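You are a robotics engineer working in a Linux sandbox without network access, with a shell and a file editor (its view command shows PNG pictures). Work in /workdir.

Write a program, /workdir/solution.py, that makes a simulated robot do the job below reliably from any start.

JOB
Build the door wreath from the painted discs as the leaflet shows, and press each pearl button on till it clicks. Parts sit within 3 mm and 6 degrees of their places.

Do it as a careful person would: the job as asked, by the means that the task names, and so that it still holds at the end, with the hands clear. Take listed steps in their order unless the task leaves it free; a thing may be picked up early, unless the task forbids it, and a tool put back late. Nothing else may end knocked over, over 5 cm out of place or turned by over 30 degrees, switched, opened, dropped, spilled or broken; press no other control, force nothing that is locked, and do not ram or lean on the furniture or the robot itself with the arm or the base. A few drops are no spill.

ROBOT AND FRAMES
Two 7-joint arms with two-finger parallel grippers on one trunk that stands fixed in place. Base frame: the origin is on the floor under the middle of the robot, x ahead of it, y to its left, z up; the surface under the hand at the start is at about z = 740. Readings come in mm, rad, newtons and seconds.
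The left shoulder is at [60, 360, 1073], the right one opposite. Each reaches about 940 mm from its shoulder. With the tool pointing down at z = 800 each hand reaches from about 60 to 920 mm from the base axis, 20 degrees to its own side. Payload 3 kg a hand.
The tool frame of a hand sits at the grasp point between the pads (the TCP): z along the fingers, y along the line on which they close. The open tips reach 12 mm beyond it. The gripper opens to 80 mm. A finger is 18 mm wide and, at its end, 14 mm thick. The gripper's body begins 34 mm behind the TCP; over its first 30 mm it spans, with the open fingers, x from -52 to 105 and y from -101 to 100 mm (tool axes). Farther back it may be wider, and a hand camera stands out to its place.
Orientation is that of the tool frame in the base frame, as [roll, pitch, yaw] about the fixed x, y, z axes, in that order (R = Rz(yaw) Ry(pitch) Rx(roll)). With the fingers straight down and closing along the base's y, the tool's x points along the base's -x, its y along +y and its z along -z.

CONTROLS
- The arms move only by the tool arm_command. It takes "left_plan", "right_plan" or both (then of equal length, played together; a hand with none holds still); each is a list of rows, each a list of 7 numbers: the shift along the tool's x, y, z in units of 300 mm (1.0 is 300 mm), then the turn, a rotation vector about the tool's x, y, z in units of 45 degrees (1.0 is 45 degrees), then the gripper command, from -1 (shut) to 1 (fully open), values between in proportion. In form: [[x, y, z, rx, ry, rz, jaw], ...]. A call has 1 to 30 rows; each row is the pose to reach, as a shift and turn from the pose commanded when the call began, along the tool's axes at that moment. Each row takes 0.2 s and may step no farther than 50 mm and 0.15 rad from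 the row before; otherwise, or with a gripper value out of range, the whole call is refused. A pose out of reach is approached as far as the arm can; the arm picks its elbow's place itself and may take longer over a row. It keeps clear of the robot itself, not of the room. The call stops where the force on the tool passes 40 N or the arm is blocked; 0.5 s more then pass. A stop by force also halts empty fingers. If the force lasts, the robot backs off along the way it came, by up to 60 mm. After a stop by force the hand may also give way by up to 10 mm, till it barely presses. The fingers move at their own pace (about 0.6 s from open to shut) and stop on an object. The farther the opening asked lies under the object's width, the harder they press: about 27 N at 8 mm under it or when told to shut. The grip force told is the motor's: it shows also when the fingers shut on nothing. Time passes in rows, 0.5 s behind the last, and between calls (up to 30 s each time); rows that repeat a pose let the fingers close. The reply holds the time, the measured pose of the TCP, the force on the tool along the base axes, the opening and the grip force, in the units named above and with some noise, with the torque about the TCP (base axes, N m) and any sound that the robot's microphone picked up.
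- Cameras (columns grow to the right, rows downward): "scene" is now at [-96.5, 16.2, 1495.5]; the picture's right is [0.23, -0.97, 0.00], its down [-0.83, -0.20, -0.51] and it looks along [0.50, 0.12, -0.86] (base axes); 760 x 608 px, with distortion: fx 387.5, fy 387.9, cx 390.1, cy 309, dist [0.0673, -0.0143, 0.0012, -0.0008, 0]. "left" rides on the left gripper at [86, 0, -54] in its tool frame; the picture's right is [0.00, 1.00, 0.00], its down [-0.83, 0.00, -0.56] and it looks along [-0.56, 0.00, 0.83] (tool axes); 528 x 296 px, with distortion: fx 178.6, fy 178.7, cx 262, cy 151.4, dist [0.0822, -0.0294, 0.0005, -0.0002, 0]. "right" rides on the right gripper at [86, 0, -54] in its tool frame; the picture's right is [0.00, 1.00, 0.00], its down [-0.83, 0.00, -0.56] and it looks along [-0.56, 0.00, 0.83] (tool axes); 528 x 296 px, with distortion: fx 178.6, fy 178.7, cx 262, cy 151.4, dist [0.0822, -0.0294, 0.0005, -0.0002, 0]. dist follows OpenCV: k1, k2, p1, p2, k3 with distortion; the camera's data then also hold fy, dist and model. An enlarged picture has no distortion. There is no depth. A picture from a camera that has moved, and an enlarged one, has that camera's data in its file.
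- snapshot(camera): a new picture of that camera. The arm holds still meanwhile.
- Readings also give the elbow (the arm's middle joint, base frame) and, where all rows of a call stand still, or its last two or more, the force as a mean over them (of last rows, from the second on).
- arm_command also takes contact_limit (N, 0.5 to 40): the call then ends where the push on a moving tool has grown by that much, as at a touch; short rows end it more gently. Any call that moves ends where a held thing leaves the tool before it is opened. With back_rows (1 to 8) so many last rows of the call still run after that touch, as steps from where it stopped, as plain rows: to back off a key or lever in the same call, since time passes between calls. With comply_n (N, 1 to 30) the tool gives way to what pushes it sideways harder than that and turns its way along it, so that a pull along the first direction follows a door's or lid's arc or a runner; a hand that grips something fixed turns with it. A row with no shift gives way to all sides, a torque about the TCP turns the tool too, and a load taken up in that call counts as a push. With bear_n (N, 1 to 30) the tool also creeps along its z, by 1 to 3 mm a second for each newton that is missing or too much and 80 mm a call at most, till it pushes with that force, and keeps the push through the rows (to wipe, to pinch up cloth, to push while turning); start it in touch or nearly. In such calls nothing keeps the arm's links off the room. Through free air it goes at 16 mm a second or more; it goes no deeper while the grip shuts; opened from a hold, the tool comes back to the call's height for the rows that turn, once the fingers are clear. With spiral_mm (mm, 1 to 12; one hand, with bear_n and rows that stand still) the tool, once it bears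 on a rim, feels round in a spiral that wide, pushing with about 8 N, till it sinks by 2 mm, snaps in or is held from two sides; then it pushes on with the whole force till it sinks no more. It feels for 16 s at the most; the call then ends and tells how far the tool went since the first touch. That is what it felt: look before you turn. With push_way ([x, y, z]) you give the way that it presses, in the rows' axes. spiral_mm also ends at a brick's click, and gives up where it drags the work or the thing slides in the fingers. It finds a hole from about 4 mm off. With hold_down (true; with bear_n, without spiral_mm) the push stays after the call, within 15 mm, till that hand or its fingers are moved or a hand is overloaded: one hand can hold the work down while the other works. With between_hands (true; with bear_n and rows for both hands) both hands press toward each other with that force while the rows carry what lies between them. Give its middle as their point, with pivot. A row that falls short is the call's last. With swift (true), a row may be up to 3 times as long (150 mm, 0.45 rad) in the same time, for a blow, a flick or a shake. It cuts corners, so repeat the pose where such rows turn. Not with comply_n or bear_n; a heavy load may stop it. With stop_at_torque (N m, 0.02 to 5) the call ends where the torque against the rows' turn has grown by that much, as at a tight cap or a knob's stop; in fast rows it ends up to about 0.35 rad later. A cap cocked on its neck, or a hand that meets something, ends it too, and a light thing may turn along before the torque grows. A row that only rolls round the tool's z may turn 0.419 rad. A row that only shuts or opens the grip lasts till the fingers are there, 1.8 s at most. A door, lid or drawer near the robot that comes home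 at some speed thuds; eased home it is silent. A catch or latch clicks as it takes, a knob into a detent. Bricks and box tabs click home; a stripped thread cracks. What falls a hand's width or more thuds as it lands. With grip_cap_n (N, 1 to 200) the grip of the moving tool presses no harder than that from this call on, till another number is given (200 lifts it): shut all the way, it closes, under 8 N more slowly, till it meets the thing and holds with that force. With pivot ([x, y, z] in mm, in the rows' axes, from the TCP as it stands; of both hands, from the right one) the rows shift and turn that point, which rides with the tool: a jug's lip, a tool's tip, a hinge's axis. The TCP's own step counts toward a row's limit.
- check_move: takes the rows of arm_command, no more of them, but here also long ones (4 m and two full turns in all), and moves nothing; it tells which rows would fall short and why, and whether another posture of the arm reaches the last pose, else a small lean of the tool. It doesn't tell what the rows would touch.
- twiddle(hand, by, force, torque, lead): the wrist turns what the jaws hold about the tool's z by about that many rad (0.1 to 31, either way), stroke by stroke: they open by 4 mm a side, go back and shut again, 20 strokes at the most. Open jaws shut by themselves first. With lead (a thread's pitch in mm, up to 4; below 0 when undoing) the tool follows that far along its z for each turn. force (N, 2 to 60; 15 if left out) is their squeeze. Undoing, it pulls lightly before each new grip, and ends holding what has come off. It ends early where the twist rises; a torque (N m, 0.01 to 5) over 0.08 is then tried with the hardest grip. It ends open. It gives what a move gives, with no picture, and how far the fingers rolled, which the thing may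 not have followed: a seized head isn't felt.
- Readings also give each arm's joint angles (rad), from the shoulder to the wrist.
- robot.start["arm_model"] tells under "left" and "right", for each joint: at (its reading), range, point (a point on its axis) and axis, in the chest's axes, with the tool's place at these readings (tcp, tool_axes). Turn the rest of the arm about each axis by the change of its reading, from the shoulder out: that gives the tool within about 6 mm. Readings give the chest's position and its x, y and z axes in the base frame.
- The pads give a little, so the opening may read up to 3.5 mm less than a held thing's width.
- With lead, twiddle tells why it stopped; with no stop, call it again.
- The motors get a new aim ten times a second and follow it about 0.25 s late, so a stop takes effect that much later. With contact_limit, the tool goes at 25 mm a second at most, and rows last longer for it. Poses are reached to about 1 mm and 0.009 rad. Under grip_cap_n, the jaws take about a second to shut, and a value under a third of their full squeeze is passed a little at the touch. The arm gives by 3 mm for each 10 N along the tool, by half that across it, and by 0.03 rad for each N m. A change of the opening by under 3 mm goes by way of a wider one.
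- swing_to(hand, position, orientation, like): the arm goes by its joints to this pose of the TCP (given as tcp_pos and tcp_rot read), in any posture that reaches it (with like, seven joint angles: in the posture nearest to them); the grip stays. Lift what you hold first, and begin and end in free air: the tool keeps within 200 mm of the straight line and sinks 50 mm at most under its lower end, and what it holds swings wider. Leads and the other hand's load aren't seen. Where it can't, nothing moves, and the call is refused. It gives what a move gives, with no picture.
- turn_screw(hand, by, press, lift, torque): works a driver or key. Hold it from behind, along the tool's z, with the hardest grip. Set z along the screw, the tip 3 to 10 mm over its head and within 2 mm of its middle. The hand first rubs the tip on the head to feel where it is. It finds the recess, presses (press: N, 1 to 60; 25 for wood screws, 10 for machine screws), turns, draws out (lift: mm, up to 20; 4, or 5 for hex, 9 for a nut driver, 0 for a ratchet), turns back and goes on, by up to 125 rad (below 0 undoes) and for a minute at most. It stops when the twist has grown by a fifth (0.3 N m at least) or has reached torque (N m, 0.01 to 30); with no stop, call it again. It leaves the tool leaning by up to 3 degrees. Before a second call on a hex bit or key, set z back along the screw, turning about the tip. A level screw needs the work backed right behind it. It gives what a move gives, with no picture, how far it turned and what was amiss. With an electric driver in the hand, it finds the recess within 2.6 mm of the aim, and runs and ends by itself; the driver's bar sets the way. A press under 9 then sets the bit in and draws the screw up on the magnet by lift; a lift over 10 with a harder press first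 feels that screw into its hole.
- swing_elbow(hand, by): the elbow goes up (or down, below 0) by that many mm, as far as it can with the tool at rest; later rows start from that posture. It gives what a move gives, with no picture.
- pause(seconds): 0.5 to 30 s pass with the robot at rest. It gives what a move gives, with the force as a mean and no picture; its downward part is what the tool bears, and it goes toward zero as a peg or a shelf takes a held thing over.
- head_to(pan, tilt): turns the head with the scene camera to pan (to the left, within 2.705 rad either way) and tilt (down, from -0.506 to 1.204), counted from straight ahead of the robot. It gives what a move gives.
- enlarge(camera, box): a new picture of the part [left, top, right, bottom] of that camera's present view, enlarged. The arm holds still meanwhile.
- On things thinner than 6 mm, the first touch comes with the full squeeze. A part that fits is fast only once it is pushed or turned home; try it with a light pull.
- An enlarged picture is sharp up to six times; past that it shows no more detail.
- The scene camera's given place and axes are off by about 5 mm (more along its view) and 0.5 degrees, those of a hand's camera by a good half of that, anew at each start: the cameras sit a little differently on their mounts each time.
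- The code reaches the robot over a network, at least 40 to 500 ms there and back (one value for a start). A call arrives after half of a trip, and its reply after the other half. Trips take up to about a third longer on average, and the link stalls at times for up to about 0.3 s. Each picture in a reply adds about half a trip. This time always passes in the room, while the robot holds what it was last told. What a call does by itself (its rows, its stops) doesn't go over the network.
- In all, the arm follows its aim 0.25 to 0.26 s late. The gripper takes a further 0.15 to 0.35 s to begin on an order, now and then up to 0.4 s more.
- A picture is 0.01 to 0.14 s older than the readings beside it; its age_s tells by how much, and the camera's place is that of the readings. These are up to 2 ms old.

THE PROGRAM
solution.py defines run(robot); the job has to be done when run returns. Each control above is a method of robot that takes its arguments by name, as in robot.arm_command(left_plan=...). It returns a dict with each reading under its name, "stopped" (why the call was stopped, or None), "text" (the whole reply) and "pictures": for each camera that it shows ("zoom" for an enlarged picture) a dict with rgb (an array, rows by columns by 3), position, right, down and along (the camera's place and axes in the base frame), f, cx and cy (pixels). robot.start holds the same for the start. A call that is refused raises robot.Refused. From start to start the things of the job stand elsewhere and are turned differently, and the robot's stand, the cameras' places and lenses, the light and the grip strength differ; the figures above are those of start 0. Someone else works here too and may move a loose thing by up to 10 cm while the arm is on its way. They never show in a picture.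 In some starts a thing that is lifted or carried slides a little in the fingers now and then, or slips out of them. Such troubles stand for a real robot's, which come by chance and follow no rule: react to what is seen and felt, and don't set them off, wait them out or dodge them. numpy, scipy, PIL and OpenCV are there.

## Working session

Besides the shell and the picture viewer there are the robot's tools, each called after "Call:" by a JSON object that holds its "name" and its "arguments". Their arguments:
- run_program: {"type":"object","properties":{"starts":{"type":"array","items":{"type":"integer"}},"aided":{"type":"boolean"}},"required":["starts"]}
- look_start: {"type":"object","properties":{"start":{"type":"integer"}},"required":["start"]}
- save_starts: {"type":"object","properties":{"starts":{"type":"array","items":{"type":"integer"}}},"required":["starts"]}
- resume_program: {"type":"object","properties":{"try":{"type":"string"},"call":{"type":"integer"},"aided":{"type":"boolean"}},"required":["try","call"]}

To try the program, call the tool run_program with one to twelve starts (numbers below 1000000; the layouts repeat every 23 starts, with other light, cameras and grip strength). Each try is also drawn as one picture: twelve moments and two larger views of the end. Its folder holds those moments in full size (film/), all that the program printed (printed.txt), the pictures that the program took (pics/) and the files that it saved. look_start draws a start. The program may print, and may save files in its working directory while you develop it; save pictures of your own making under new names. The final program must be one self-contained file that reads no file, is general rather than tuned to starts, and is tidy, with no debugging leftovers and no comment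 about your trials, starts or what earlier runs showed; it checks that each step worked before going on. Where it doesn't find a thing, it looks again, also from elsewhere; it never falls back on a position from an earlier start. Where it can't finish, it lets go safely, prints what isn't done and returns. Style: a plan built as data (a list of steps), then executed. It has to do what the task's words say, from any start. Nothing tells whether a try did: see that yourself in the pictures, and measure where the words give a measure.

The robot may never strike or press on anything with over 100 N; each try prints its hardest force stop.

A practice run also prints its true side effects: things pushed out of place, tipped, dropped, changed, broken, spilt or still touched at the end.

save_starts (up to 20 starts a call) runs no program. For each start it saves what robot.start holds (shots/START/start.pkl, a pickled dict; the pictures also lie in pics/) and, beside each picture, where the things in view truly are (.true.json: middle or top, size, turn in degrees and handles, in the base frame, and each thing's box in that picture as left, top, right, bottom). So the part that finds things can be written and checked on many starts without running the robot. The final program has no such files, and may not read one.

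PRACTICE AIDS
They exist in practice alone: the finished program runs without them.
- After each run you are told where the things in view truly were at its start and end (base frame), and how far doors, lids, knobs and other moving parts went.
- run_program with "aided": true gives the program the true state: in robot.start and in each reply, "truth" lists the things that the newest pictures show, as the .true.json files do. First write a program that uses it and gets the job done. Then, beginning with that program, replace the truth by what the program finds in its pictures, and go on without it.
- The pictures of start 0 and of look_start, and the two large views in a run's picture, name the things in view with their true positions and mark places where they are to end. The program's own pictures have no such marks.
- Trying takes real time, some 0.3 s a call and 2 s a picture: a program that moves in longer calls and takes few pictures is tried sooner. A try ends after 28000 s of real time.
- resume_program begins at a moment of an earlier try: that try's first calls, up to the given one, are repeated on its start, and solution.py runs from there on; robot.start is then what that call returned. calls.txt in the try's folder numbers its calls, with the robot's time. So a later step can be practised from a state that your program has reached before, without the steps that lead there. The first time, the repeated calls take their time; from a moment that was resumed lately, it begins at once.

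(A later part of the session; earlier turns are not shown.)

```bash
cd /workdir && cat src/e_hands.py
```

```text
# ------------------------------------------------------------------------------------ hands

CAMERA = np.array([86.2, 0, -54])
FINGERTIP = 12.3
FINGER_BOXES = np.array([[(-10, -0.7, -11), (10, 15, 12)], [(-12, 6, -40), (12, 27, -9)]])
FINGER_BALLS = np.array([*product((-8, 0, 8), (1, 7, 13), [FINGERTIP - 1], [1]),
                         *product((-7, 7), (2, 12), (4, -5), [2.5]), (0, 13, -16, 10), (0, 17, -28, 11)])
BODY_BALLS = np.array([*product((-17, 17), np.linspace(-93, 93, 15), [-44.5], [12]),
                       *product([0], np.linspace(-84, 84, 11), [-54.5], [22]),
                       *product([0], np.linspace(-72, 72, 5), [-88], [36]),
                       *product([-48], (-13, 0, 13), (-50, -66, -82), [7]),
                       (91, 0, -68, 23), (60, 0, -84, 12), (0, 62, -135, 40), (0, -78, -120, 22),
                       *product([0], [0], (-135, -175, -215, -255), [50])])
UPPER_ARM, FOREARM, WRIST_OFFSET, TOOL_LENGTH = 326.6, 392.8, 88.0, 207.0
RESTS = np.array([(360, 120, 20), (370, 60, 20), (380, 0, 20)])  # ahead of, outside and over the shoulder
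SAFE_HEIGHT = TABLE_HEIGHT + 95  # the hands cross the table no lower than this


def hand_balls(opening):
    """Balls (x, y, z, radius) in the tool frame that together cover the gripper."""
    finger = FINGER_BALLS + [0, opening / 2, 0, 0]
    return np.vstack([finger, finger * [1, -1, 1, 1], BODY_BALLS])


def lowest_point(tools, opening):
    balls = hand_balls(opening)
    return (placed(tools, balls[:, :3])[..., 2] - balls[:, 3]).min(-1)


class Arm:
    """The joints of one arm."""

    def __init__(self, start, name):
        model = start["arm_model"][name]
        self.zero, self.ranges = np.array(model["at"]), np.array(model["range"])
        self.points, self.axes = np.add(model["point"], start["chest position"]), unit(np.array(model["axis"]))
        self.tool = shift(np.add(model["tcp"], start["chest position"]))
        self.tool[:3, :3] = np.transpose(model["tool_axes"])

    def chain(self, joints):
        """The tool pose, and the Jacobian in metres and radians."""
        links = shift(self.points) @ turn(self.axes, np.degrees(joints - self.zero)) @ shift(-self.points)
        links = np.array(list(accumulate(links, np.matmul)))
        points, axes = placed(links, self.points[:, None])[:, 0], dot(links[:, :3, :3], self.axes[:, None])
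        tool = links[-1] @ self.tool
        return tool, np.c_[np.cross(axes, spot(tool) - points) / 1000, axes].T

    def toward(self, joints, goal, shares=(0.35, 0.5, 1)):
        """The joints after the least motion that takes the tool to a pose nearby, as the robot moves."""
        for share in shares:
            tool, jacobian = self.chain(joints)
            error = np.r_[(spot(goal) - spot(tool)) / 1000, rotation_vector(goal @ inv(tool))]
            joints = joints + share * jacobian.T @ np.linalg.solve(jacobian @ jacobian.T + 1e-5 * np.eye(6), error)
        return joints

    def eased(self, joints):
        """The joints a step nearer to elbow up, wrist unrolled and off the limits; the tool stays."""
        tool, jacobian = self.chain(joints)
        idle = np.linalg.svd(jacobian)[2][-1]
        rolls = np.array([0, 0, 1.5, 0, 1, 0, 0])
        excess = joints - np.clip(joints, *(self.ranges + [0.2, -0.2]).T)
        slope, bend = idle @ (rolls * joints + 20 * excess), idle ** 2 @ (rolls + 20 * (excess != 0))
        return self.toward(joints - idle * np.clip(slope / (bend + 0.1), -0.25, 0.25), tool, [1])

    def can_follow(self, joints, poses):
        """Whether the arm gets through the poses within its limits and without flipping its wrist."""
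        least, most = min(self.leeway(joints) - 0.02, 0.03), max(abs(joints[4]) + 0.1, 1.4)
        for pose in poses:
            joints = self.eased(self.toward(joints, pose))
            if self.leeway(joints) < least or abs(joints[4]) > most:
                return False
        return True

    def leeway(self, joints):
        """How far the joints are from the nearest limit."""
        return min((joints - self.ranges[:, 0]).min(), (self.ranges[:, 1] - joints).min())


class Hand(Camera):
    """One arm with its gripper and camera."""

    def __init__(self, robot, name, world):
        super().__init__(robot, name)
        self.world = world
        self.arm = Arm(robot.start, name)
        self.shoulder = self.arm.points[0]
        self.twist_range = np.sort(np.degrees(self.arm.ranges[6]) * -(self.arm.axes[6] @ self.arm.tool[:3, 2]))
        self.lens = inv(self.tool_pose(robot.start)) @ self.placement  # the camera in the tool frame
        self.lens[:3, 3] = CAMERA
        self.biases = []  # of the camera's given place against the tool's readings
        self.read(robot.start)
        self.aim = self.pose  # the pose that is commanded; rows count from it
        self.rest = self.joints  # a plain posture to return to
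        self.jaw = self.opening  # the opening that is asked for
        self.held = None  # the part in the fingers, with its pose in the tool frame
        self.mishaps = []  # tool poses at which something went wrong
        self.clicked = False  # a click was heard since the hand took its last part

    def tool_pose(self, reply):
        pose = shift(reply[self.name + "_tcp_pos"])
        pose[:3, :3] = Rotation.from_euler("xyz", reply[self.name + "_tcp_rot"]).as_matrix()
        return pose

    def read(self, reply):
        self.pose = self.tool_pose(reply)
        self.placement = self.pose @ self.lens
        self.opening = reply[self.name + "_gripper_width"]
        self.joints = np.array(reply[self.name + "_joint angles"])
        return reply

    def enlarge(self, corner, size):
        view = super().enlarge(corner, size)
        self.biases.append(spot(view.given) - spot(self.placement))
        self.placement = view.given = shift(-np.median(self.biases, axis=0)) @ view.given
        self.pose = view.tool = view.given @ inv(self.lens)
        return view

    def posture(self, tools):
        """With the elbow up: the wrists, elbows and last joint angles, and how far within reach."""
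        fingers = tools[..., :3, 2]
        bend = spot(tools) - TOOL_LENGTH * fingers
        forearm = away = unit((bend - self.shoulder) * [1, 1, 0])
        for _ in range(4):
            outward = forearm + 0.6 * away
            outward = unit(outward - dot(outward, fingers)[..., None] * fingers)
            wrist = bend - WRIST_OFFSET * outward
            reach = norm(wrist - self.shoulder, axis=-1, keepdims=True)
            ahead = (wrist - self.shoulder) / reach
            side = unit(np.cross(Z, ahead))
            run = np.minimum((reach ** 2 + UPPER_ARM ** 2 - FOREARM ** 2) / (2 * reach), UPPER_ARM)
            elbow = self.shoulder + run * ahead + np.sqrt(abs(UPPER_ARM ** 2 - run ** 2)) * np.cross(ahead, side)
            forearm = unit(wrist - elbow)
            forearm = unit(forearm + 0.215 * np.cross(side, forearm))
        middle = self.twist_range.mean()
        twist = np.degrees(np.arctan2(-dot(outward, tools[..., :3, 1]), -dot(outward, tools[..., :3, 0])))
        twist = (twist - middle + 180) % 360 - 180 + middle
        sideways = unit(np.cross(fingers, away))
        flexion = dot(forearm, np.cross(sideways, fingers)) - 0.3 * abs(dot(forearm, sideways))
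        spare = np.min([(708 - reach[..., 0]) / 40, (reach[..., 0] - 240) / 60, (flexion + 0.05) / 0.4,
                        (np.ptp(self.twist_range) / 2 - 14 - abs(twist - middle)) / 20], axis=0)
        return wrist, elbow, twist, spare

    def reaches(self, tools, spare=0.0):
        return self.posture(tools)[3] > spare

    def clearance(self, tools, solids, opening=None, loaded=False):
        """How far hand and arm stay from the solids at each tool pose, up to 15 mm."""
        balls = [hand_balls(self.opening if opening is None else opening)]
        if loaded and self.held:
            kind = self.held.kind
            rim = placed(self.held.pose, polar(kind.span, np.arange(0, 360, 15)))
            balls += [np.c_[rim, np.full(len(rim), 4)], [[*self.held.middle, np.hypot(kind.radius, kind.height / 2)]]]
        balls = np.vstack(balls)
        wrist, elbow = self.posture(tools)[:2]
        arm = np.stack([wrist + (elbow - wrist) * share for share in (0, 0.25, 0.5, 0.75, 1)], -2)
        gaps = distance(solids, np.concatenate([placed(tools, balls[:, :3]), arm], -2), 95)
        return np.minimum((gaps - np.r_[balls[:, 3], [80] * 5]).min(-1), 15)

    def coordinates(self, tools):
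        """Tool poses as position, twist and lean. The twist is the yaw as the wrist has to turn it."""
        fingers = tools[..., :3, 2]
        lean = unit(np.cross(-Z, fingers)) * angle_between(-Z, fingers)[..., None]
        twist = heading(-(turn(lean, -1) @ tools)[..., :3, 0]) - heading(spot(tools) - self.shoulder)
        twist = twist + 360 * np.round((self.posture(tools)[2] - twist) / 360)
        return np.concatenate([spot(tools), twist[..., None], lean[..., :2]], -1)

    def poses(self, keys):
        """The tool poses that have these coordinates."""
        yaws = keys[..., 3] + heading(keys[..., :3] - self.shoulder)
        return shift(keys[..., :3]) @ turn(keys[..., 4:] @ np.eye(2, 3), 1) @ fingers_down(yaws)

    def effort(self, tools, start=None):
        """Roughly the seconds that it takes to get to each pose, and more for an awkward one."""
        change = self.coordinates(tools) - self.coordinates(self.pose if start is None else start)
        cost = np.maximum(norm(change[..., :3], axis=-1) / 200, norm(change[..., 3:], axis=-1) / 37)
        for mishap in self.mishaps:
            near = norm(spot(tools) - spot(mishap), axis=-1) < 40
            cost += near * np.maximum(60 - turn_between(mishap, tools), 0) / 6
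        return cost + 2 * np.maximum(1 - self.posture(tools)[3], 0)

    def interpolate(self, keys, step, degrees=7.5):
        """Tool poses along straight legs between coordinates, without the first."""
        rows = []
        for start, end in zip(keys, keys[1:]):
            shares = np.linspace(0, 1, 25)
            fine = self.poses(start + np.outer(shares, end - start))
            run = np.r_[0, np.cumsum(np.maximum(norm(np.diff(spot(fine), axis=0), axis=1) / step,
                                                turn_between(fine[:-1], fine[1:]) / degrees))]
            marks = np.linspace(0, run[-1], int(np.ceil(run[-1] - 1e-3)) + 1)[1:]
            rows += list(start + np.outer(np.interp(marks, run, shares), end - start))
        return self.poses(np.array(rows or keys[-1:]))

    def route(self, goal, detours=True):
        """Poses that lead to the goal: up, across as low as is safe, and down. None if there are none."""
        start, end = self.coordinates(self.aim), self.coordinates(goal)
        solids, hubs, least_spare = self.world.solids(), [None], min(0, self.posture(self.aim)[3] - 0.1)
        if detours:
            places = placed(self.world.table, grid((-120, 0, 100), np.arange(-450, 451, 100)))
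            lengths = norm((places - start[:3])[:, :2], axis=1) + norm((places - end[:3])[:, :2], axis=1)
            roomy = [self.shoulder + polar(470, heading(key[:3] - self.shoulder)) for key in (end, start)]
            hubs += [end, start, *roomy, *places[np.argsort(lengths)[:10]]]
        lowest = max(min(start[2], end[2]), SAFE_HEIGHT)
        heights = [lowest] + [h for h in TABLE_HEIGHT + np.array([120, 160, 230, 330]) if h > lowest + 5]
        options = [(hub, height) for hub in hubs for height in heights]
        ranks = [rank * 25 + height for rank in range(len(hubs)) for height in heights]
        for hub, height in (options[k] for k in np.argsort(ranks, kind="stable")):
            up, over = start.copy(), end.copy()
            up[2], over[2] = max(up[2], height), max(over[2], height)
            across = [up, over]
            if hub is not None:
                across[1:1] = [np.r_[hub[:2], max(up[2], over[2]), key[3], 0, 0] for key in (up, over)]
            path = np.concatenate([self.interpolate([up], 1), self.interpolate(across, 12, 5)])
            if self.posture(path)[3].min() < least_spare:
                continue
            gaps = self.clearance(path, solids, loaded=True)
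            if gaps.min() > min(12, gaps[0] - 0.5, gaps[-1] - 0.5) and (gaps[5:-5] > 5).all():
                path = self.interpolate([start, *across, end], 30 if self.held else 45)
                if self.arm.can_follow(self.joints, path):
                    return path
        return None

    def follow(self, poses, **options):
        """Move through the poses, 0.2 s each, and come to rest; the reply of the last call."""
        for first in range(0, len(poses), 27):
            part = poses[first:first + 27]
            fast = norm(spot(part[-1]) - spot(part[-2] if len(part) > 1 else self.aim)) > 8
            steps = inv(self.aim) @ np.array([*part, *[part[-1]] * (3 * fast)])
            rows = np.c_[spot(steps) / 300, rotation_vector(steps) / (np.pi / 4),
                         np.full(len(steps), np.clip(self.jaw / 40 - 1, -1, 1))]
            reply = self.read(self.robot.arm_command(**{self.name + "_plan": rows.tolist()}, **options))
            self.clicked |= "snap" in reply["text"]
            astray = norm(spot(self.pose) - spot(part[-1])) > 4 or turn_between(self.pose, part[-1]) > 2.5
            self.aim = blend(part[-1], self.pose, 1 if reply["stopped"] or astray else 0.25)
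            if reply["stopped"]:
                break
        return reply

    def glide(self, goal, step=30, **options):
        """Move straight to a pose nearby."""
        return self.follow(self.interpolate([self.coordinates(self.aim), self.coordinates(goal)], step), **options)

    def travel(self, goals):
        """Go round the obstacles to the first of the goals that has a way to it, if need be by way of a rest."""
        for rested in (False, True):
            if rested:
                self.recover()
            for detours, goal in product((False, True), goals):
                path = self.route(goal, detours)
                if path is not None:
                    return self.traverse(path)
        raise Setback(f"the {self.name} hand found no way")

    def traverse(self, path):
        """Follow a route, halting high up to mend the posture where the arm would drift out of it."""
        arm, goal = self.arm, path[-1]
        while len(path):
            drifting = planned = self.joints
            for count, pose in enumerate(path, 1):
                drifting, planned = arm.toward(drifting, pose), arm.eased(arm.toward(planned, pose))
                drift = norm(drifting - planned)
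                strays = drift > 1 or (drift > 0.15 and arm.leeway(drifting) < min(0.12, arm.leeway(planned)))
                if strays and pose[2, 3] > SAFE_HEIGHT - 1:
                    break
            stopped = self.follow(path[:count])["stopped"]
            if stopped or norm(spot(self.pose) - spot(pose)) > 12:
                self.mishaps.append(goal)
                raise Setback(f"the {self.name} hand did not arrive: {stopped or 'the arm fell short'}")
            if strays and pose[2, 3] > SAFE_HEIGHT - 1:
                self.swing(planned, self.aim)
            path = path[count:]

    def swing(self, joints, pose=None):
        """Change to another posture in small steps; if a pose is given, the tool keeps to it."""
        for like in np.linspace(self.joints, joints, int(norm(joints - self.joints) / 0.65) + 2)[1:]:
            tool = self.arm.chain(like)[0] if pose is None else pose
            angles = Rotation.from_matrix(tool[:3, :3]).as_euler("xyz")
            self.read(self.robot.swing_to(hand=self.name, position=spot(tool).tolist(),
                                          orientation=angles.tolist(), like=like.tolist()))
            self.aim = self.pose

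    def recover(self):
        """Go up and, if that way is clear, by the joints to the posture of rest."""
        self.rise(max(TABLE_HEIGHT + 180 - self.aim[2, 3], 0), step=20)
        tools = np.array([self.arm.chain(joints)[0] for joints in np.linspace(self.joints, self.rest, 40)])
        gaps = self.clearance(tools, self.world.solids(), loaded=True)
        if gaps.min() > min(14, gaps[0] - 0.5):
            self.swing(self.rest)

    def move(self, goal, step=30):
        """Move straight to a pose nearby, through free air."""
        if self.glide(goal, step)["stopped"]:
            raise Setback(f"the {self.name} hand was stopped")

    def touch(self, goal, newtons, step=3):
        """Move slowly toward a pose; how far was left to go when something resisted, if anything did."""
        way = unit(spot(goal) - spot(self.aim))
        stopped = self.glide(goal, step, contact_limit=newtons)["stopped"]
        return dot(spot(goal) - spot(self.pose), way) if stopped else 0.0

    def set_jaw(self, opening):
        self.jaw = opening
        self.follow(np.array([self.aim]))

    def rise(self, height, step=10):
        self.move(shift(Z * height) @ self.aim, step)

    def release(self, height=35):
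        """Open just enough to let go, and draw the fingers up."""
        self.held = None
        self.set_jaw(min(self.opening + 11, 80))
        self.rise(height)

    def withdraw(self):
        """Go up and back to before the shoulder, while nothing is known of the bench."""
        start, end = self.coordinates(self.aim), self.coordinates(shift(self.shoulder + RESTS[-1]) @ fingers_down())
        self.follow(self.interpolate([start, np.r_[start[:2], max(start[2], end[2]), start[3:]], end], 45))
        self.rest = self.joints

    def park(self):
        """Go to rest, high and with the elbow up: out of the way of the other hand and the scene camera."""
        rests = shift(self.shoulder + RESTS * [1, np.sign(self.shoulder[1]), 1]) @ fingers_down()
        rests = rests[self.clearance(rests, self.world.solids()) > 10]
        if not (norm(spot(rests[:1]) - spot(self.pose), axis=1) < 10).any():
            self.travel(rests)
            plain = self.joints
            for _ in range(8):
                plain = self.arm.eased(plain)
            if norm(plain - self.joints) > 0.15:
                self.swing(plain, self.aim)

    def vantages(self, point, distance_wanted, slant, aim=(34, 0), unlike=(), but=None):
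        """Tool poses from which the camera sees the point, best first.

        Slant is the wanted angle of the line of sight from the vertical; aim is that line's angle
        from the fingers and to the side. Lines near those in unlike are avoided.
        """
        yaw = heading(-self.pose[:3, 0])
        yaws, pitches, ranges = np.array(list(product(
            yaw + np.arange(0, 360, 15), (-20, -10, 0, 10, 20, 30), (1, 1.3, 1.7)))).T
        tools = fingers_down(yaws, pitches)
        sights = placed(tools, spot(turn(Y, -aim[0]) @ turn(X, aim[1]) @ shift(Z))[None])[:, 0]
        eyes = point - sights * (ranges * distance_wanted)[:, None]
        tools = shift(eyes) @ tools @ shift(-CAMERA)
        spare = self.posture(tools)[3]
        cost = self.effort(tools) + abs(angle_between(sights, -Z) - slant) / 8 + 8 * (ranges - 1)
        for eye in unlike:
            cost += np.maximum(45 - angle_between(eye - point, -sights), 0) / 5
        order = [k for k in np.argsort(cost) if spare[k] > 0 and tools[k, 2, 3] > TABLE_HEIGHT + 65]
        if not order:
            return tools[:0]
        tools, eyes, cost = tools[order], eyes[order], cost[order]
        lines = point + (eyes - point)[:, None] * np.geomspace(0.1, 0.9, 14)[:, None]
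        cost += np.maximum(10 - distance(self.world.obstacles(but), lines, 10).min(1), 0) / 2
        order = np.argsort(cost)
        return tools[order][self.clearance(tools[order], self.world.solids(), loaded=True) > 10]

    def look(self, point, span, distance_wanted=140, slant=35, **options):
        """Move the camera to where it sees the point well, and take a picture."""
        self.travel(self.vantages(point, distance_wanted, slant, **options)[:12])
        return self.photograph(point, span)

    def calibrate(self, part):
        """Find how the camera really sits on the hand, from looks at a disc from all sides."""
        shape, slack = part.kind.shape, (FREE, FREE, FREE, 5, 5, FREE)
        views, seen, pose = [], [], part.pose
        for distance_wanted, slant, aim in ((220, 5, (30, 0)), (140, 35, (34, 0)), (150, 52, (34, 0)),
                                            (190, 35, (10, 28)), (190, 35, (10, -28)), (140, 25, (34, 0))):
            views.append(self.look(spot(pose), 140 if views else 210, distance_wanted, slant, aim=aim,
                                   unlike=[view.eye for view in views], but=part))
            found, fit = locate(shape, views[-1:], [pose], 16 if seen else 40, 2, slack)
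            if fit < 0.5:
                raise Setback(f"the {self.name} camera lost sight of the {part.kind.name}")
            seen.append(spot(found))
            pose = found if len(seen) == 1 else pose
        system = np.vstack([np.c_[np.eye(3), -view.camera[:3, :3]] for view in views] + [np.eye(3, 6, 3) / 5])
        solution = np.linalg.lstsq(system, np.r_[np.ravel(seen), 0, 0, 0], rcond=None)[0]
        self.mount = self.mount @ shift(solution[3:])
        pose = shift(solution[:3] - spot(pose)) @ pose
        pose = refine(shape, pose, views, (3, 3, 2, 2, 1.5, 1, 1, 0.7), slack, calibrate=self)
        for drop in pose[2, 3] - TABLE_HEIGHT - np.array([0, BOARD_TOP]):
            if abs(drop) < 4 and tilt(pose) < 1.5:
                self.mount = self.mount @ shift(drop * self.lens[2, :3])
                pose = refine(shape, shift(-Z * drop) @ pose, views, (2, 1.5, 1, 1, 0.7),
                              (FREE, FREE, FIXED, 5, 5, FREE), calibrate=self)
        if np.median([agreement(shape, pose, [view], 0.4) for view in views]) < 0.6:
            self.mount = np.eye(4)
            raise Setback(f"the {self.name} camera's looks at the {part.kind.name} disagree")
        part.pose = pose
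```

```bash
cd /workdir && cat src/h_planning.py src/i_builder.py
```

```text
# --------------------------------------------------------------------------------- planning

PAD_HALF, PAD_DEPTHS = 7.5, (-8, 11)  # the part of a pad that can be relied on
LEAST_GAP = 1.2
PLAYS = (5.5, 2.5, 1.5)  # between each open finger and the part; the wider the better
YAWS = turn(Z, np.arange(0, 360, 15))


@dataclass(eq=False)
class Grip:
    """A way for a hand to take a part."""
    hand: Hand
    hold: np.ndarray  # the part's pose in the tool frame
    width: float
    play: float
    cost: float
    cramped: bool = False  # the fingers may well hit something on the way
    direct: bool = False  # the part can go on its peg without being put down first
    slide: np.ndarray = None  # for a hold by the top edge alone: the shift to a roomier place


def standoff(tools, length):
    """Tool poses drawn back from a grip, as steeply as the pads let the part pass."""
    across = tools[..., :3, 1]
    return shift(unit(Z - across * across[..., 2:]) * length) @ tools


def grip_poses(part):
    """Tool poses that would hold the part, with the widths and how poor each hold is."""
    kind, axis = part.kind, part.pose[:3, 2]
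    across = unit(np.cross(Z, axis)) if 1 < tilt(part.pose) < 179 else Y
    closings = [(turn(axis, spin)[:3, :3] @ across, 2 * kind.radius) for spin in np.arange(0, 360, 7.5)]
    closings += [(side * axis, kind.height) for side in (1, -1) if not kind.span]
    line = np.outer(np.arange(kind.deck + 0.5, kind.height - kind.crown), Z)
    offsets = np.array(list(product((0, -4, 4), [0], (0, 4, 6.5, 8, 10, 12))), float)
    frames, widths = [], []
    for closing, width in closings:
        if abs(closing[2]) < 0.55:
            fingers = unit(closing * closing[2] - Z)
            frame = shift(placed(part.pose, line).mean(0) if width != kind.height else part.middle)
            frame[:3, :3] = np.column_stack([np.cross(closing, fingers), closing, fingers])
            frames.append(frame)
            widths.append(width)
    within = (turn(Y, np.arange(-35, 57, 7))[:, None] @ shift(-offsets)).reshape(-1, 4, 4)
    tools = (np.array(frames)[:, None] @ within).reshape(-1, 4, 4)
    widths = np.repeat(widths, len(within))
    x, _, z = placed(inv(tools) @ part.pose, line).T
    touching = (abs(x) < PAD_HALF) & (z > PAD_DEPTHS[0]) & (z < PAD_DEPTHS[1])
    length = touching.sum(0)
    poorness = np.maximum(10 - length, 0) * 0.6 + abs((x * touching).sum(0)) / np.maximum(length, 1) * 0.4
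    poorness += 6 * abs(tools[:, 2, 1]) + angle_between(tools[:, :3, 2], -Z) / 15
    return tools[length >= 5], widths[length >= 5], poorness[length >= 5]


def the_right_way_up(kind, hold):
    """The hold, with a reversible part's top toward the hand."""
    return hold @ shift(Z * kind.height) @ turn(X, 180) if kind.reversible and hold[2, 2] > 0 else hold


class Planner:
    """Chooses grips, and the tool poses at which a held part is mounted or put down."""

    def __init__(self, world, hands):
        self.world, self.hands = world, hands

    def grips(self, hand, part):
        """The grips that are within reach and clear of everything, best first."""
        world = self.world
        tools, widths, costs = grip_poses(part)
        usable = hand.reaches(tools) & hand.reaches(standoff(tools, 45))
        level = part.kind.lowest(part.pose)
        under = [floor for floor in world.floors() if floor[2] < level + 4] + part.prisms()[1:]
        around = [floor for floor in world.floors() if floor[2] >= level + 4] + world.obstacles(part)
        grips, failed_here = [], any(norm(spot(mishap) - part.middle) < 22 for mishap in hand.mishaps)
        for width in set(widths[usable]):
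            chosen = np.flatnonzero(usable & (widths == width))
            chosen = chosen[hand.clearance(tools[chosen], under, width + 5) > LEAST_GAP]
            room = hand.clearance(tools[chosen], around, width + 2 * PLAYS[-1])
            chosen, room = chosen[room > 0], room[room > 0]
            if not len(chosen):
                continue
            plays = np.full(len(chosen), PLAYS[-1])
            for play in PLAYS[-2::-1]:
                plays[hand.clearance(tools[chosen], under + around, width + 2 * play) > LEAST_GAP] = play
            total = (costs[chosen] + hand.effort(tools[chosen]) / 2 + np.maximum(8 - room, 0) * 0.7
                     + np.maximum(2 - room, 0) * 4 + 10 / plays - 10 / PLAYS[0])
            grips += [Grip(hand, inv(tool) @ part.pose, width, play, cost, failed_here or gap < 1.5)
                      for tool, play, cost, gap in zip(tools[chosen], plays, total, room)]
        return sorted(grips, key=lambda grip: grip.cost)

    def choose(self, part, peg, hands, mount=True):
        """The best grip for getting the part onto the peg, or nearer to that; None if there is none."""
        kind, options = part.kind, []
        for hand in hands:
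            distinct = {}
            for grip in self.grips(hand, part):
                hold = grip.hold[:3] if kind.keyed else grip.hold[:3, 2:]
                distinct.setdefault(tuple(np.round(hold, 1).ravel() + 0.0), grip)
            for rank, grip in enumerate(distinct.values()):
                held = Part(kind, the_right_way_up(kind, grip.hold))
                start = part.pose @ inv(grip.hold)
                costs = self.mountings(hand, held, peg, start, spare=0.15)[1] if mount and rank < 200 else []
                grip.direct = len(costs) > 0
                grip.cost += costs[0] if grip.direct else 40 + min(self.landings(hand, held, grip.width)[1], default=np.inf)
                options.append(grip)
                if grip.direct and rank >= 12:
                    break
        best = self.cheapest(part, options)
        if (best is None or best.cramped) and not kind.span:
            return self.cheapest(part, [grip for hand in hands for grip in self.slides(hand, part)]) or best
        return best

    @staticmethod
    def cheapest(part, grips):
        """The best of the grips to which its hand has a way."""
        for grip in sorted(grips, key=lambda grip: grip.cost)[:12]:
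            if np.isfinite(grip.cost) and grip.hand.route(standoff(part.pose @ inv(grip.hold), 45)) is not None:
                return grip
        return None

    def slides(self, hand, part):
        """Holds, just over a board's height, by which a hemmed-in part can be slid to where there is more room."""
        kind, world, offsets = part.kind, self.world, polar(35, np.arange(0, 360, 15))
        rooms = self.room(part.middle + offsets[:, None] * np.linspace(0, 1, 8)[:, None], part) - kind.radius
        gains = (rooms[:, -1] - rooms[:, 0]) * (rooms.min(1) > min(rooms[0, 0], 3) - 0.5) * (rooms[0, 0] < 30)
        pitches = np.arange(-35, 36, 7)
        tools = fingers_down(0, pitches) @ shift(np.outer(6 * np.sign(pitches), X) - FINGERTIP * Z)
        tools = shift(np.outer(kind.lowest(part.pose) + BOARD_TOP + 1 - lowest_point(tools, 0), Z)) @ tools
        tools = shift(part.middle * [1, 1, 0]) @ (YAWS[:, None] @ tools).reshape(-1, 4, 4)
        tools = tools[hand.reaches(tools) & hand.reaches(standoff(tools, 45))]
        endwise = abs(tools[:, :3, 1] @ part.pose[:3, 2]).clip(0, 1)
        widths = endwise * kind.height + 2 * kind.radius * np.sqrt(1 - endwise ** 2)
        costs = hand.effort(tools) / 2 + angle_between(tools[:, :3, 2], -Z) / 8 + widths / 2
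        grips = []
        for offset, gain in zip(offsets[gains > 8], gains[gains > 8]):
            way = shift(np.outer((0, 0.5, 1), offset))[:, None] @ tools
            gaps = hand.clearance(way, world.obstacles(part), widths.max(initial=0) + 8).min(0)
            clear = (gaps > 2.5) & hand.reaches(way[-1]) & (hand.clearance(way, world.floors()).min(0) > 0.5)
            total = costs - gain / 3 - np.minimum(gaps, 8) + abs(tools[:, :3, 0] @ offset) / 10
            grips += [Grip(hand, inv(tools[k]) @ part.pose, widths[k], 4, total[k], slide=offset)
                      for k in np.flatnonzero(clear)]
        return grips

    def lookout(self, tools, kind, peg):
        """From tool poses at a seat, those from which the camera sees the peg past the held part."""
        level = self.world.wreath.level(peg)
        back = -unit(tools[..., :3, 0] * [1, 1, 0]) * (kind.span + 12)
        return shift(back + Z * (max(peg.top + 20, 84 if kind.span else 0) - level)) @ tools

    def mountings(self, hand, held, peg, start=None, spare=0.0, looked=False):
        """The tool poses that seat the held part on the peg, best first, and their costs.

        Each has that much reach to spare. Unless the hand has looked at the peg already, each needs a lookout too.
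        """
        kind, solids = held.kind, self.world.solids()
        tools = self.world.wreath.seat(peg) @ (YAWS[:1] if kind.keyed else YAWS) @ inv(held.pose)
        lean = angle_between(tools[0, :3, 2], -Z)
        if lean > 40:
            return tools[:0], []
        over = shift(Z * 50) @ tools
        lookouts = over if looked else self.lookout(tools, kind, peg)
        reached = hand.reaches(np.stack([tools, over, lookouts]), spare).all(0)
        if not reached.any():
            return tools[:0], []
        tools, lookouts = tools[reached], lookouts[reached]
        opening = 2 * kind.radius + 11
        seated, raised, looking = hand.clearance(np.stack([tools, shift(Z * 7) @ tools, lookouts]), solids, opening)
        costs = hand.effort(tools, start) / 2 + lean / 8 + np.maximum(8 - raised, 0) + np.maximum(1.2 - seated, 0) * 3
        order = [k for k in np.argsort(costs) if seated[k] > 0.3 and raised[k] > 3 and looking[k] > 8]
        return tools[order], costs[order]

    @staticmethod
    def landings(hand, held, width):
        """Tool poses that rest the held part on a floor at the origin, best first, and their costs.

        Best is a part that ends upright; next best is one that lies on its side.
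        """
        kind = held.kind
        tools = fingers_down(0, np.arange(-42, 64, 3))
        tools = shift(-placed(tools, held.middle[None])[:, 0] * [1, 1, 0]
                      - np.outer(kind.lowest(tools @ held.pose), Z)) @ tools
        leans = tilt(tools @ held.pose)
        costs = np.where(leans < kind.rights_itself - 6, 16 * leans / kind.rights_itself,
                         np.where(abs(leans - 90) < 25, 30 + abs(leans - 90) / 4, np.inf))
        costs += angle_between(tools[:, :3, 2], -Z) / 40
        clear = lowest_point(tools, width + 11) > LEAST_GAP - 0.7
        order = [k for k in np.argsort(costs) if clear[k] and np.isfinite(costs[k])]
        return tools[order], costs[order]

    def handy(self, hand, points):
        """Which points the hand reaches in a plain posture."""
        tools = shift(points + 20 * Z)[:, None] @ np.concatenate([YAWS[::3] @ fingers_down(0, pitch) for pitch in (0, 14)])
        return (hand.posture(tools)[3] > 0.3).any(1)

    def room(self, points, but=None):
        """How far the points are, sideways, from the obstacles, the boards' edges and the table's brink."""
        gaps = [prism_gaps(solid, points)[0] for solid in self.world.obstacles(but)] + [self.world.edge_gap(points) - 40]
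        return np.min(gaps + [abs(prism_gaps(board, points)[0]) for board in self.world.floors()[1:]], axis=0)

    def free_places(self, kind, peg, near):
        """Roomy places on the floors, from where a hand can get to the peg, and their costs."""
        world = self.world
        points = placed(world.table, grid(np.arange(-140, 300, 15), np.arange(-540, 541, 15)))
        for board in world.floors()[1:]:
            points[prism_gaps(board, points)[0] < 0, 2] += BOARD_TOP
        room = np.minimum(self.room(points), norm((points - spot(world.wreath.pose))[:, :2], axis=1) - 170)
        points, room = points[room > kind.extent + 6], room[room > kind.extent + 6] - kind.extent
        useful = np.zeros(len(points), bool)
        for hand in self.hands:
            if self.handy(hand, world.wreath.tip(peg)[None])[0]:
                useful |= self.handy(hand, points)
        costs = np.maximum(35 - room, 0) / 3 + norm(points - near, axis=1) / 150 + 25 * ~useful
        return points, costs + 4 * (world.edge_gap(points) < 130)

    def put_downs(self, hand, peg):
        """Tool poses at which the held part can be put down, best first."""
        held, world = hand.held, self.world
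        landings, landing_costs = self.landings(hand, held, hand.opening)
        places, place_costs = self.free_places(held.kind, peg, spot(hand.pose))
        landings = (YAWS[:, None] @ landings).reshape(-1, 4, 4)
        costs = place_costs[:, None] + np.tile(landing_costs, len(YAWS))
        for batch in np.array_split(np.argsort(costs, axis=None)[:60000], 20):
            place, landing = np.unravel_index(batch, costs.shape)
            tools = shift(places[place]) @ landings[landing]
            clear = hand.reaches(tools) & hand.reaches(shift(Z * 70) @ tools)
            clear[clear] = hand.clearance(tools[clear], world.obstacles(), hand.opening + 11) > 6
            clear[clear] = hand.clearance(tools[clear], world.floors(), hand.opening + 11) > LEAST_GAP - 0.8
            if clear.any():
                return tools[clear][np.argsort(costs.flat[batch][clear] + hand.effort(tools[clear]) / 2)]
        return landings[:0]


# --------------------------------------------------------------------------------- building


@dataclass(frozen=True)
class Step:
    """Put a part of the kind on the peg, as the leaflet's picture of that number shows."""
    picture: int
    kind: Kind
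    peg: Peg

    def __str__(self):
        return f"picture {self.picture}, {self.kind.name} at {self.peg.bearing} degrees from the hanger"


PLAN = [
    *[Step(2, SHORT, peg) for peg in SHORT_PEGS],
    Step(3, RED, RED_PEG), Step(3, PINK, PINK_PEG), Step(3, VIOLET, VIOLET_PEG),
    *[Step(4, TALL, peg) for peg in TALL_PEGS],
    Step(5, WHITE, WHITE_PEG), Step(5, BLUE, BLUE_PEG), Step(5, YELLOW, YELLOW_PEG),
    *[Step(6, PEARL, peg) for peg in SHORT_PEGS + TALL_PEGS],
    Step(7, BUTTERFLY, BUTTERFLY_POST), Step(7, BOW, BOW_POST),
]
ATTEMPTS = 14


class Builder:
    """Carries out steps: takes a part, turns it upright if need be, and mounts it."""

    def __init__(self, robot):
        self.robot, self.world = robot, World()
        self.surveyor = Surveyor(robot, self.world)
        self.hands = self.surveyor.hands
        self.planner = Planner(self.world, self.hands)
        self.unsure = True  # the bench has to be surveyed before the next move
        self.placer = None  # the hand that has left a part on the present step's peg

    def carry_out(self, step):
        """Whether the step got done."""
        self.placer = None
        for _ in range(ATTEMPTS):
            try:
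                self.empty_hands(step.peg)
                if self.placer and self.check(step):
                    return True
                if self.unsure or not self.world.loose(step.kind):
                    self.surveyor.survey()
                    self.unsure = False
                if self.advance(step) and self.check(step):
                    return True
            except (Setback, self.robot.Refused) as setback:
                print(f"{step}: {setback}")
                self.unsure = True
        return False

    def advance(self, step):
        """Move one part: onto the peg if that can be done, or else to where that gets easier. True if onto the peg."""
        ring = spot(self.world.wreath.pose)
        parts = sorted(self.world.loose(step.kind),
                       key=lambda part: norm(part.middle - ring) + 5 * tilt(part.pose))
        if not parts:
            raise Setback(f"no {step.kind.name} is to be seen")
        moves = [(other, False) for other in self.in_the_way(parts[0], step.peg)]
        moves += [(part, True) for part in parts] + [(other, False) for other in self.neighbours(parts)]
        for part, mount in moves:
            grip = self.planner.choose(part, step.peg, self.hands, mount)
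            if grip is None and not part.measured:
                self.look_at(part, self.surveyor.nearest_hand(part.middle))
                grip = self.planner.choose(part, step.peg, self.hands, mount)
            if grip is None:
                continue
            self.look_at(part, grip.hand)
            grip = self.planner.choose(part, step.peg, [grip.hand], mount)
            return grip is not None and self.handle(part, grip, step.peg)
        raise Setback(f"no {step.kind.name} can be gripped")

    def look_at(self, part, hand):
        if not self.surveyor.measure(self.surveyor.use(hand), part):
            self.surveyor.losses.append(part.middle)
            raise Setback(f"the {part.kind.name} is not where it was seen")

    def handle(self, part, grip, peg):
        """Take the part as far as the grip allows; whether that is onto the peg."""
        self.reach_for(part, grip)
        if grip.slide is not None:
            self.slide(part, grip)
            return False
        self.pick(part, grip)
        if grip.direct and self.mount(grip.hand, peg):
            return True
        self.put_down(grip.hand, peg)
        return False

    def check(self, step):
        """Whether the part that was left on the peg is home. One that is not gets a push."""
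        hand, kind, peg = self.surveyor.use(self.placer), step.kind, step.peg
        for pushes in range(3):
            gap = self.surveyor.seat_gap(hand, kind, peg)
            if gap is None:
                print(f"{step}: it is not on its peg")
                self.unsure = True
                return False
            silent = kind.clicks and not hand.clicked
            if abs(gap) < SEAT_GAP and (pushes or not silent):
                if silent:
                    print(f"{step}: it is pressed home, but no click was heard")
                self.world.wreath.stacks[peg].append(kind)
                return True
            self.push_home(hand, kind, peg, gap)
        raise Setback(f"the {kind.name} does not go home")

    def in_the_way(self, part, peg):
        """The loose parts that lie on this one, or that it would cover on the peg."""
        span, seat = part.kind.span, spot(self.world.wreath.seat(peg))
        for other in self.world.parts:
            lies_on = (norm((other.middle - part.middle)[:2]) < span + other.kind.span - 15 * other.kind.keyed
                       and other.kind.lowest(other.pose) > part.kind.lowest(part.pose) + 0.5)
            covered = norm((other.middle - seat)[:2]) < span + other.kind.extent + (12 if span else 25)
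            if other is not part and (lies_on or covered):
                yield other

    def neighbours(self, parts):
        """The other loose parts that may keep the fingers from these."""
        return [other for other in self.world.parts if other not in parts
                and any(distance(other.prisms(), part.middle[None], 50)[0] < 35 for part in parts)]

    def reach_for(self, part, grip):
        """Bring the open fingers round the part."""
        hand, kind = grip.hand, part.kind
        hand.jaw = grip.width + 2 * grip.play
        hand.travel([standoff(part.pose @ inv(grip.hold), 45)])
        self.surveyor.confirm(hand, part)
        tool = part.pose @ inv(grip.hold)
        hand.move(standoff(tool, kind.height + 6 if tilt(part.pose) < 10 else 28))
        if hand.touch(tool, 6) > 2:
            hand.mishaps.append(tool)
            hand.rise(25)
            raise Setback(f"something keeps the fingers from the {kind.name}")

    @staticmethod
    def slide(part, grip):
        """Pinch the part lightly and slide it along its floor."""
        hand = grip.hand
        hand.set_jaw(grip.width - 2)
        left = hand.touch(shift(grip.slide) @ hand.aim, 8)
        part.pose, part.measured = shift(grip.slide - left * unit(grip.slide)) @ part.pose, False
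        hand.release()

    def pick(self, part, grip):
        """Close the fingers on the part and lift it."""
        hand, kind = grip.hand, part.kind
        hand.set_jaw(0)
        if not -4 < hand.opening - grip.width < 1:
            hand.mishaps.append(hand.pose)
            raise Setback(f"the fingers did not close well on the {kind.name}")
        taken = Part(kind, inv(hand.pose) @ part.pose)
        hand.held = Part(kind, the_right_way_up(kind, shift(-Y * taken.middle[1]) @ taken.pose))
        hand.clicked = False
        self.world.parts.remove(part)
        hand.rise(14, step=4)
        hand.rise(30)

    def mount(self, hand, peg):
        """Put the held part on the peg; False if it cannot go on as it is held."""
        kind, offsets = hand.held.kind, [0, 1.3, -1.3]  # along the camera's view, where it is least sure
        for _ in range(6):
            tools, _ = self.planner.mountings(hand, hand.held, peg)
            if not len(tools) or not offsets:
                return False
            hand.travel(self.planner.lookout(tools, kind, peg))
            if not self.surveyor.check_peg(hand, peg):
                self.surveyor.find_wreath()
                continue
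            self.surveyor.check_grip(hand)
            tools, _ = self.planner.mountings(hand, hand.held, peg, spare=-0.15, looked=True)
            turns = turn_between(hand.pose, tools) if len(tools) else [180]
            if min(turns) > 25:
                continue
            tool = tools[np.argmin(turns)]
            if self.slide_on(hand, shift(unit(tool[:3, 0] * [1, 1, 0]) * offsets.pop(0)) @ tool, peg):
                self.placer = hand
                hand.release()
                return True
            hand.rise(max(tool[2, 3] + peg.top - self.world.wreath.level(peg) + 15 - hand.pose[2, 3], 5))
        raise Setback(f"the {kind.name} does not go on")

    def slide_on(self, hand, tool, peg):
        """Lower the held part over the peg toward its seated tool pose; whether it went on."""
        depth = peg.top - self.world.wreath.level(peg)
        hand.move(shift(Z * (hand.aim[2, 3] - tool[2, 3])) @ tool)
        hand.move(shift(Z * (depth + 2.5)) @ tool, step=8)
        entered = shift(Z * (depth - 5)) @ tool
        if all(hand.touch(entered, newtons, step=1) > 1.8 for newtons in (4, 6)):
            return False
        if hand.held.kind.clicks:
            self.press(hand, tool)
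            return True
        return any(hand.touch(shift(-Z) @ tool, newtons) < 3.5 for newtons in (4, 6))

    @staticmethod
    def press(hand, tool):
        """Press toward a seated tool pose, harder and harder, until it clicks."""
        for newtons in (8, 15, 22):
            hand.touch(shift(-Z * newtons / 2.5) @ tool, newtons, step=1)
            if hand.clicked:
                return

    def push_home(self, hand, kind, peg, gap):
        """Push a part down its peg with the fingertips."""
        wreath = self.world.wreath
        hand.jaw = 11 if wreath.level(peg) + kind.height < peg.top + 1 else 0
        tools = wreath.seat(peg) @ shift(Z * (kind.height + FINGERTIP)) @ YAWS @ fingers_down()
        tools = tools[hand.reaches(tools) & (hand.clearance(tools, self.world.solids(), hand.jaw) > 1)]
        tools = tools[np.argsort(hand.effort(tools))]
        over = shift(Z * max(gap + 8, peg.top - wreath.level(peg) - kind.height + 8))
        hand.travel(over @ tools)
        tool = tools[np.argmin(turn_between(hand.pose, tools))]
        hand.touch(tool, 4, step=2)
        if kind.clicks:
            self.press(hand, tool)
        hand.jaw = 40
        hand.rise(gap + 30)

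    def put_down(self, hand, peg):
        """Stand the held part on a free place, as upright as the grip allows."""
        held = hand.held
        for _ in range(4):
            tools = self.planner.put_downs(hand, peg)[:20]
            hand.travel(shift(Z * 25) @ tools)
            tool = tools[np.argmin([norm(shift(Z * 25) @ tool - hand.pose) for tool in tools])]
            if hand.touch(shift(-Z * 4) @ tool, 3, step=2) < 12:
                pose = hand.pose @ held.pose
                if tilt(pose) < held.kind.rights_itself:
                    pose = shift((*spot(pose)[:2], held.kind.lowest(tool @ held.pose))) @ turn(Z, heading(pose[:3, 0]))
                self.world.parts.append(Part(held.kind, pose, 1.0))
                return hand.release()
            hand.mishaps.append(tool)
        raise Setback(f"no free place for the {held.kind.name}")

    def empty_hands(self, peg):
        """After a setback, put down what a hand still holds, or note where it has lost it."""
        for hand in self.hands:
            if hand.held:
                hand.set_jaw(0)
                if hand.opening > 8:
                    self.put_down(hand, peg)
                    continue
                self.surveyor.losses.insert(0, np.r_[hand.pose[:2, 3], TABLE_HEIGHT])
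                if norm((spot(hand.pose) - self.world.wreath.tip(peg))[:2]) < 20:
                    self.placer = hand
            if hand.jaw == 0:
                hand.release()

    def finish(self):
        """Leave the hands empty and clear of the bench. Failing a free place, a part is set down where it is."""
        for last_resort in (False, False, True):
            try:
                for hand in self.hands:
                    if hand.held and last_resort:
                        hand.touch(shift(Z * (TABLE_HEIGHT - hand.aim[2, 3])) @ hand.aim, 3)
                        hand.release()
                if self.world.table is not None:
                    self.empty_hands(PEGS[0])
                    self.surveyor.use(None)
                return
            except (Setback, self.robot.Refused) as setback:
                print(f"clearing the hands: {setback}")


def run(robot):
    builder = Builder(robot)
    steps = list(PLAN)
    while steps and builder.carry_out(steps[0]):
        print(f"done: {steps.pop(0)}")
    builder.finish()
    for step in steps:
        print(f"NOT DONE: {step}")
```

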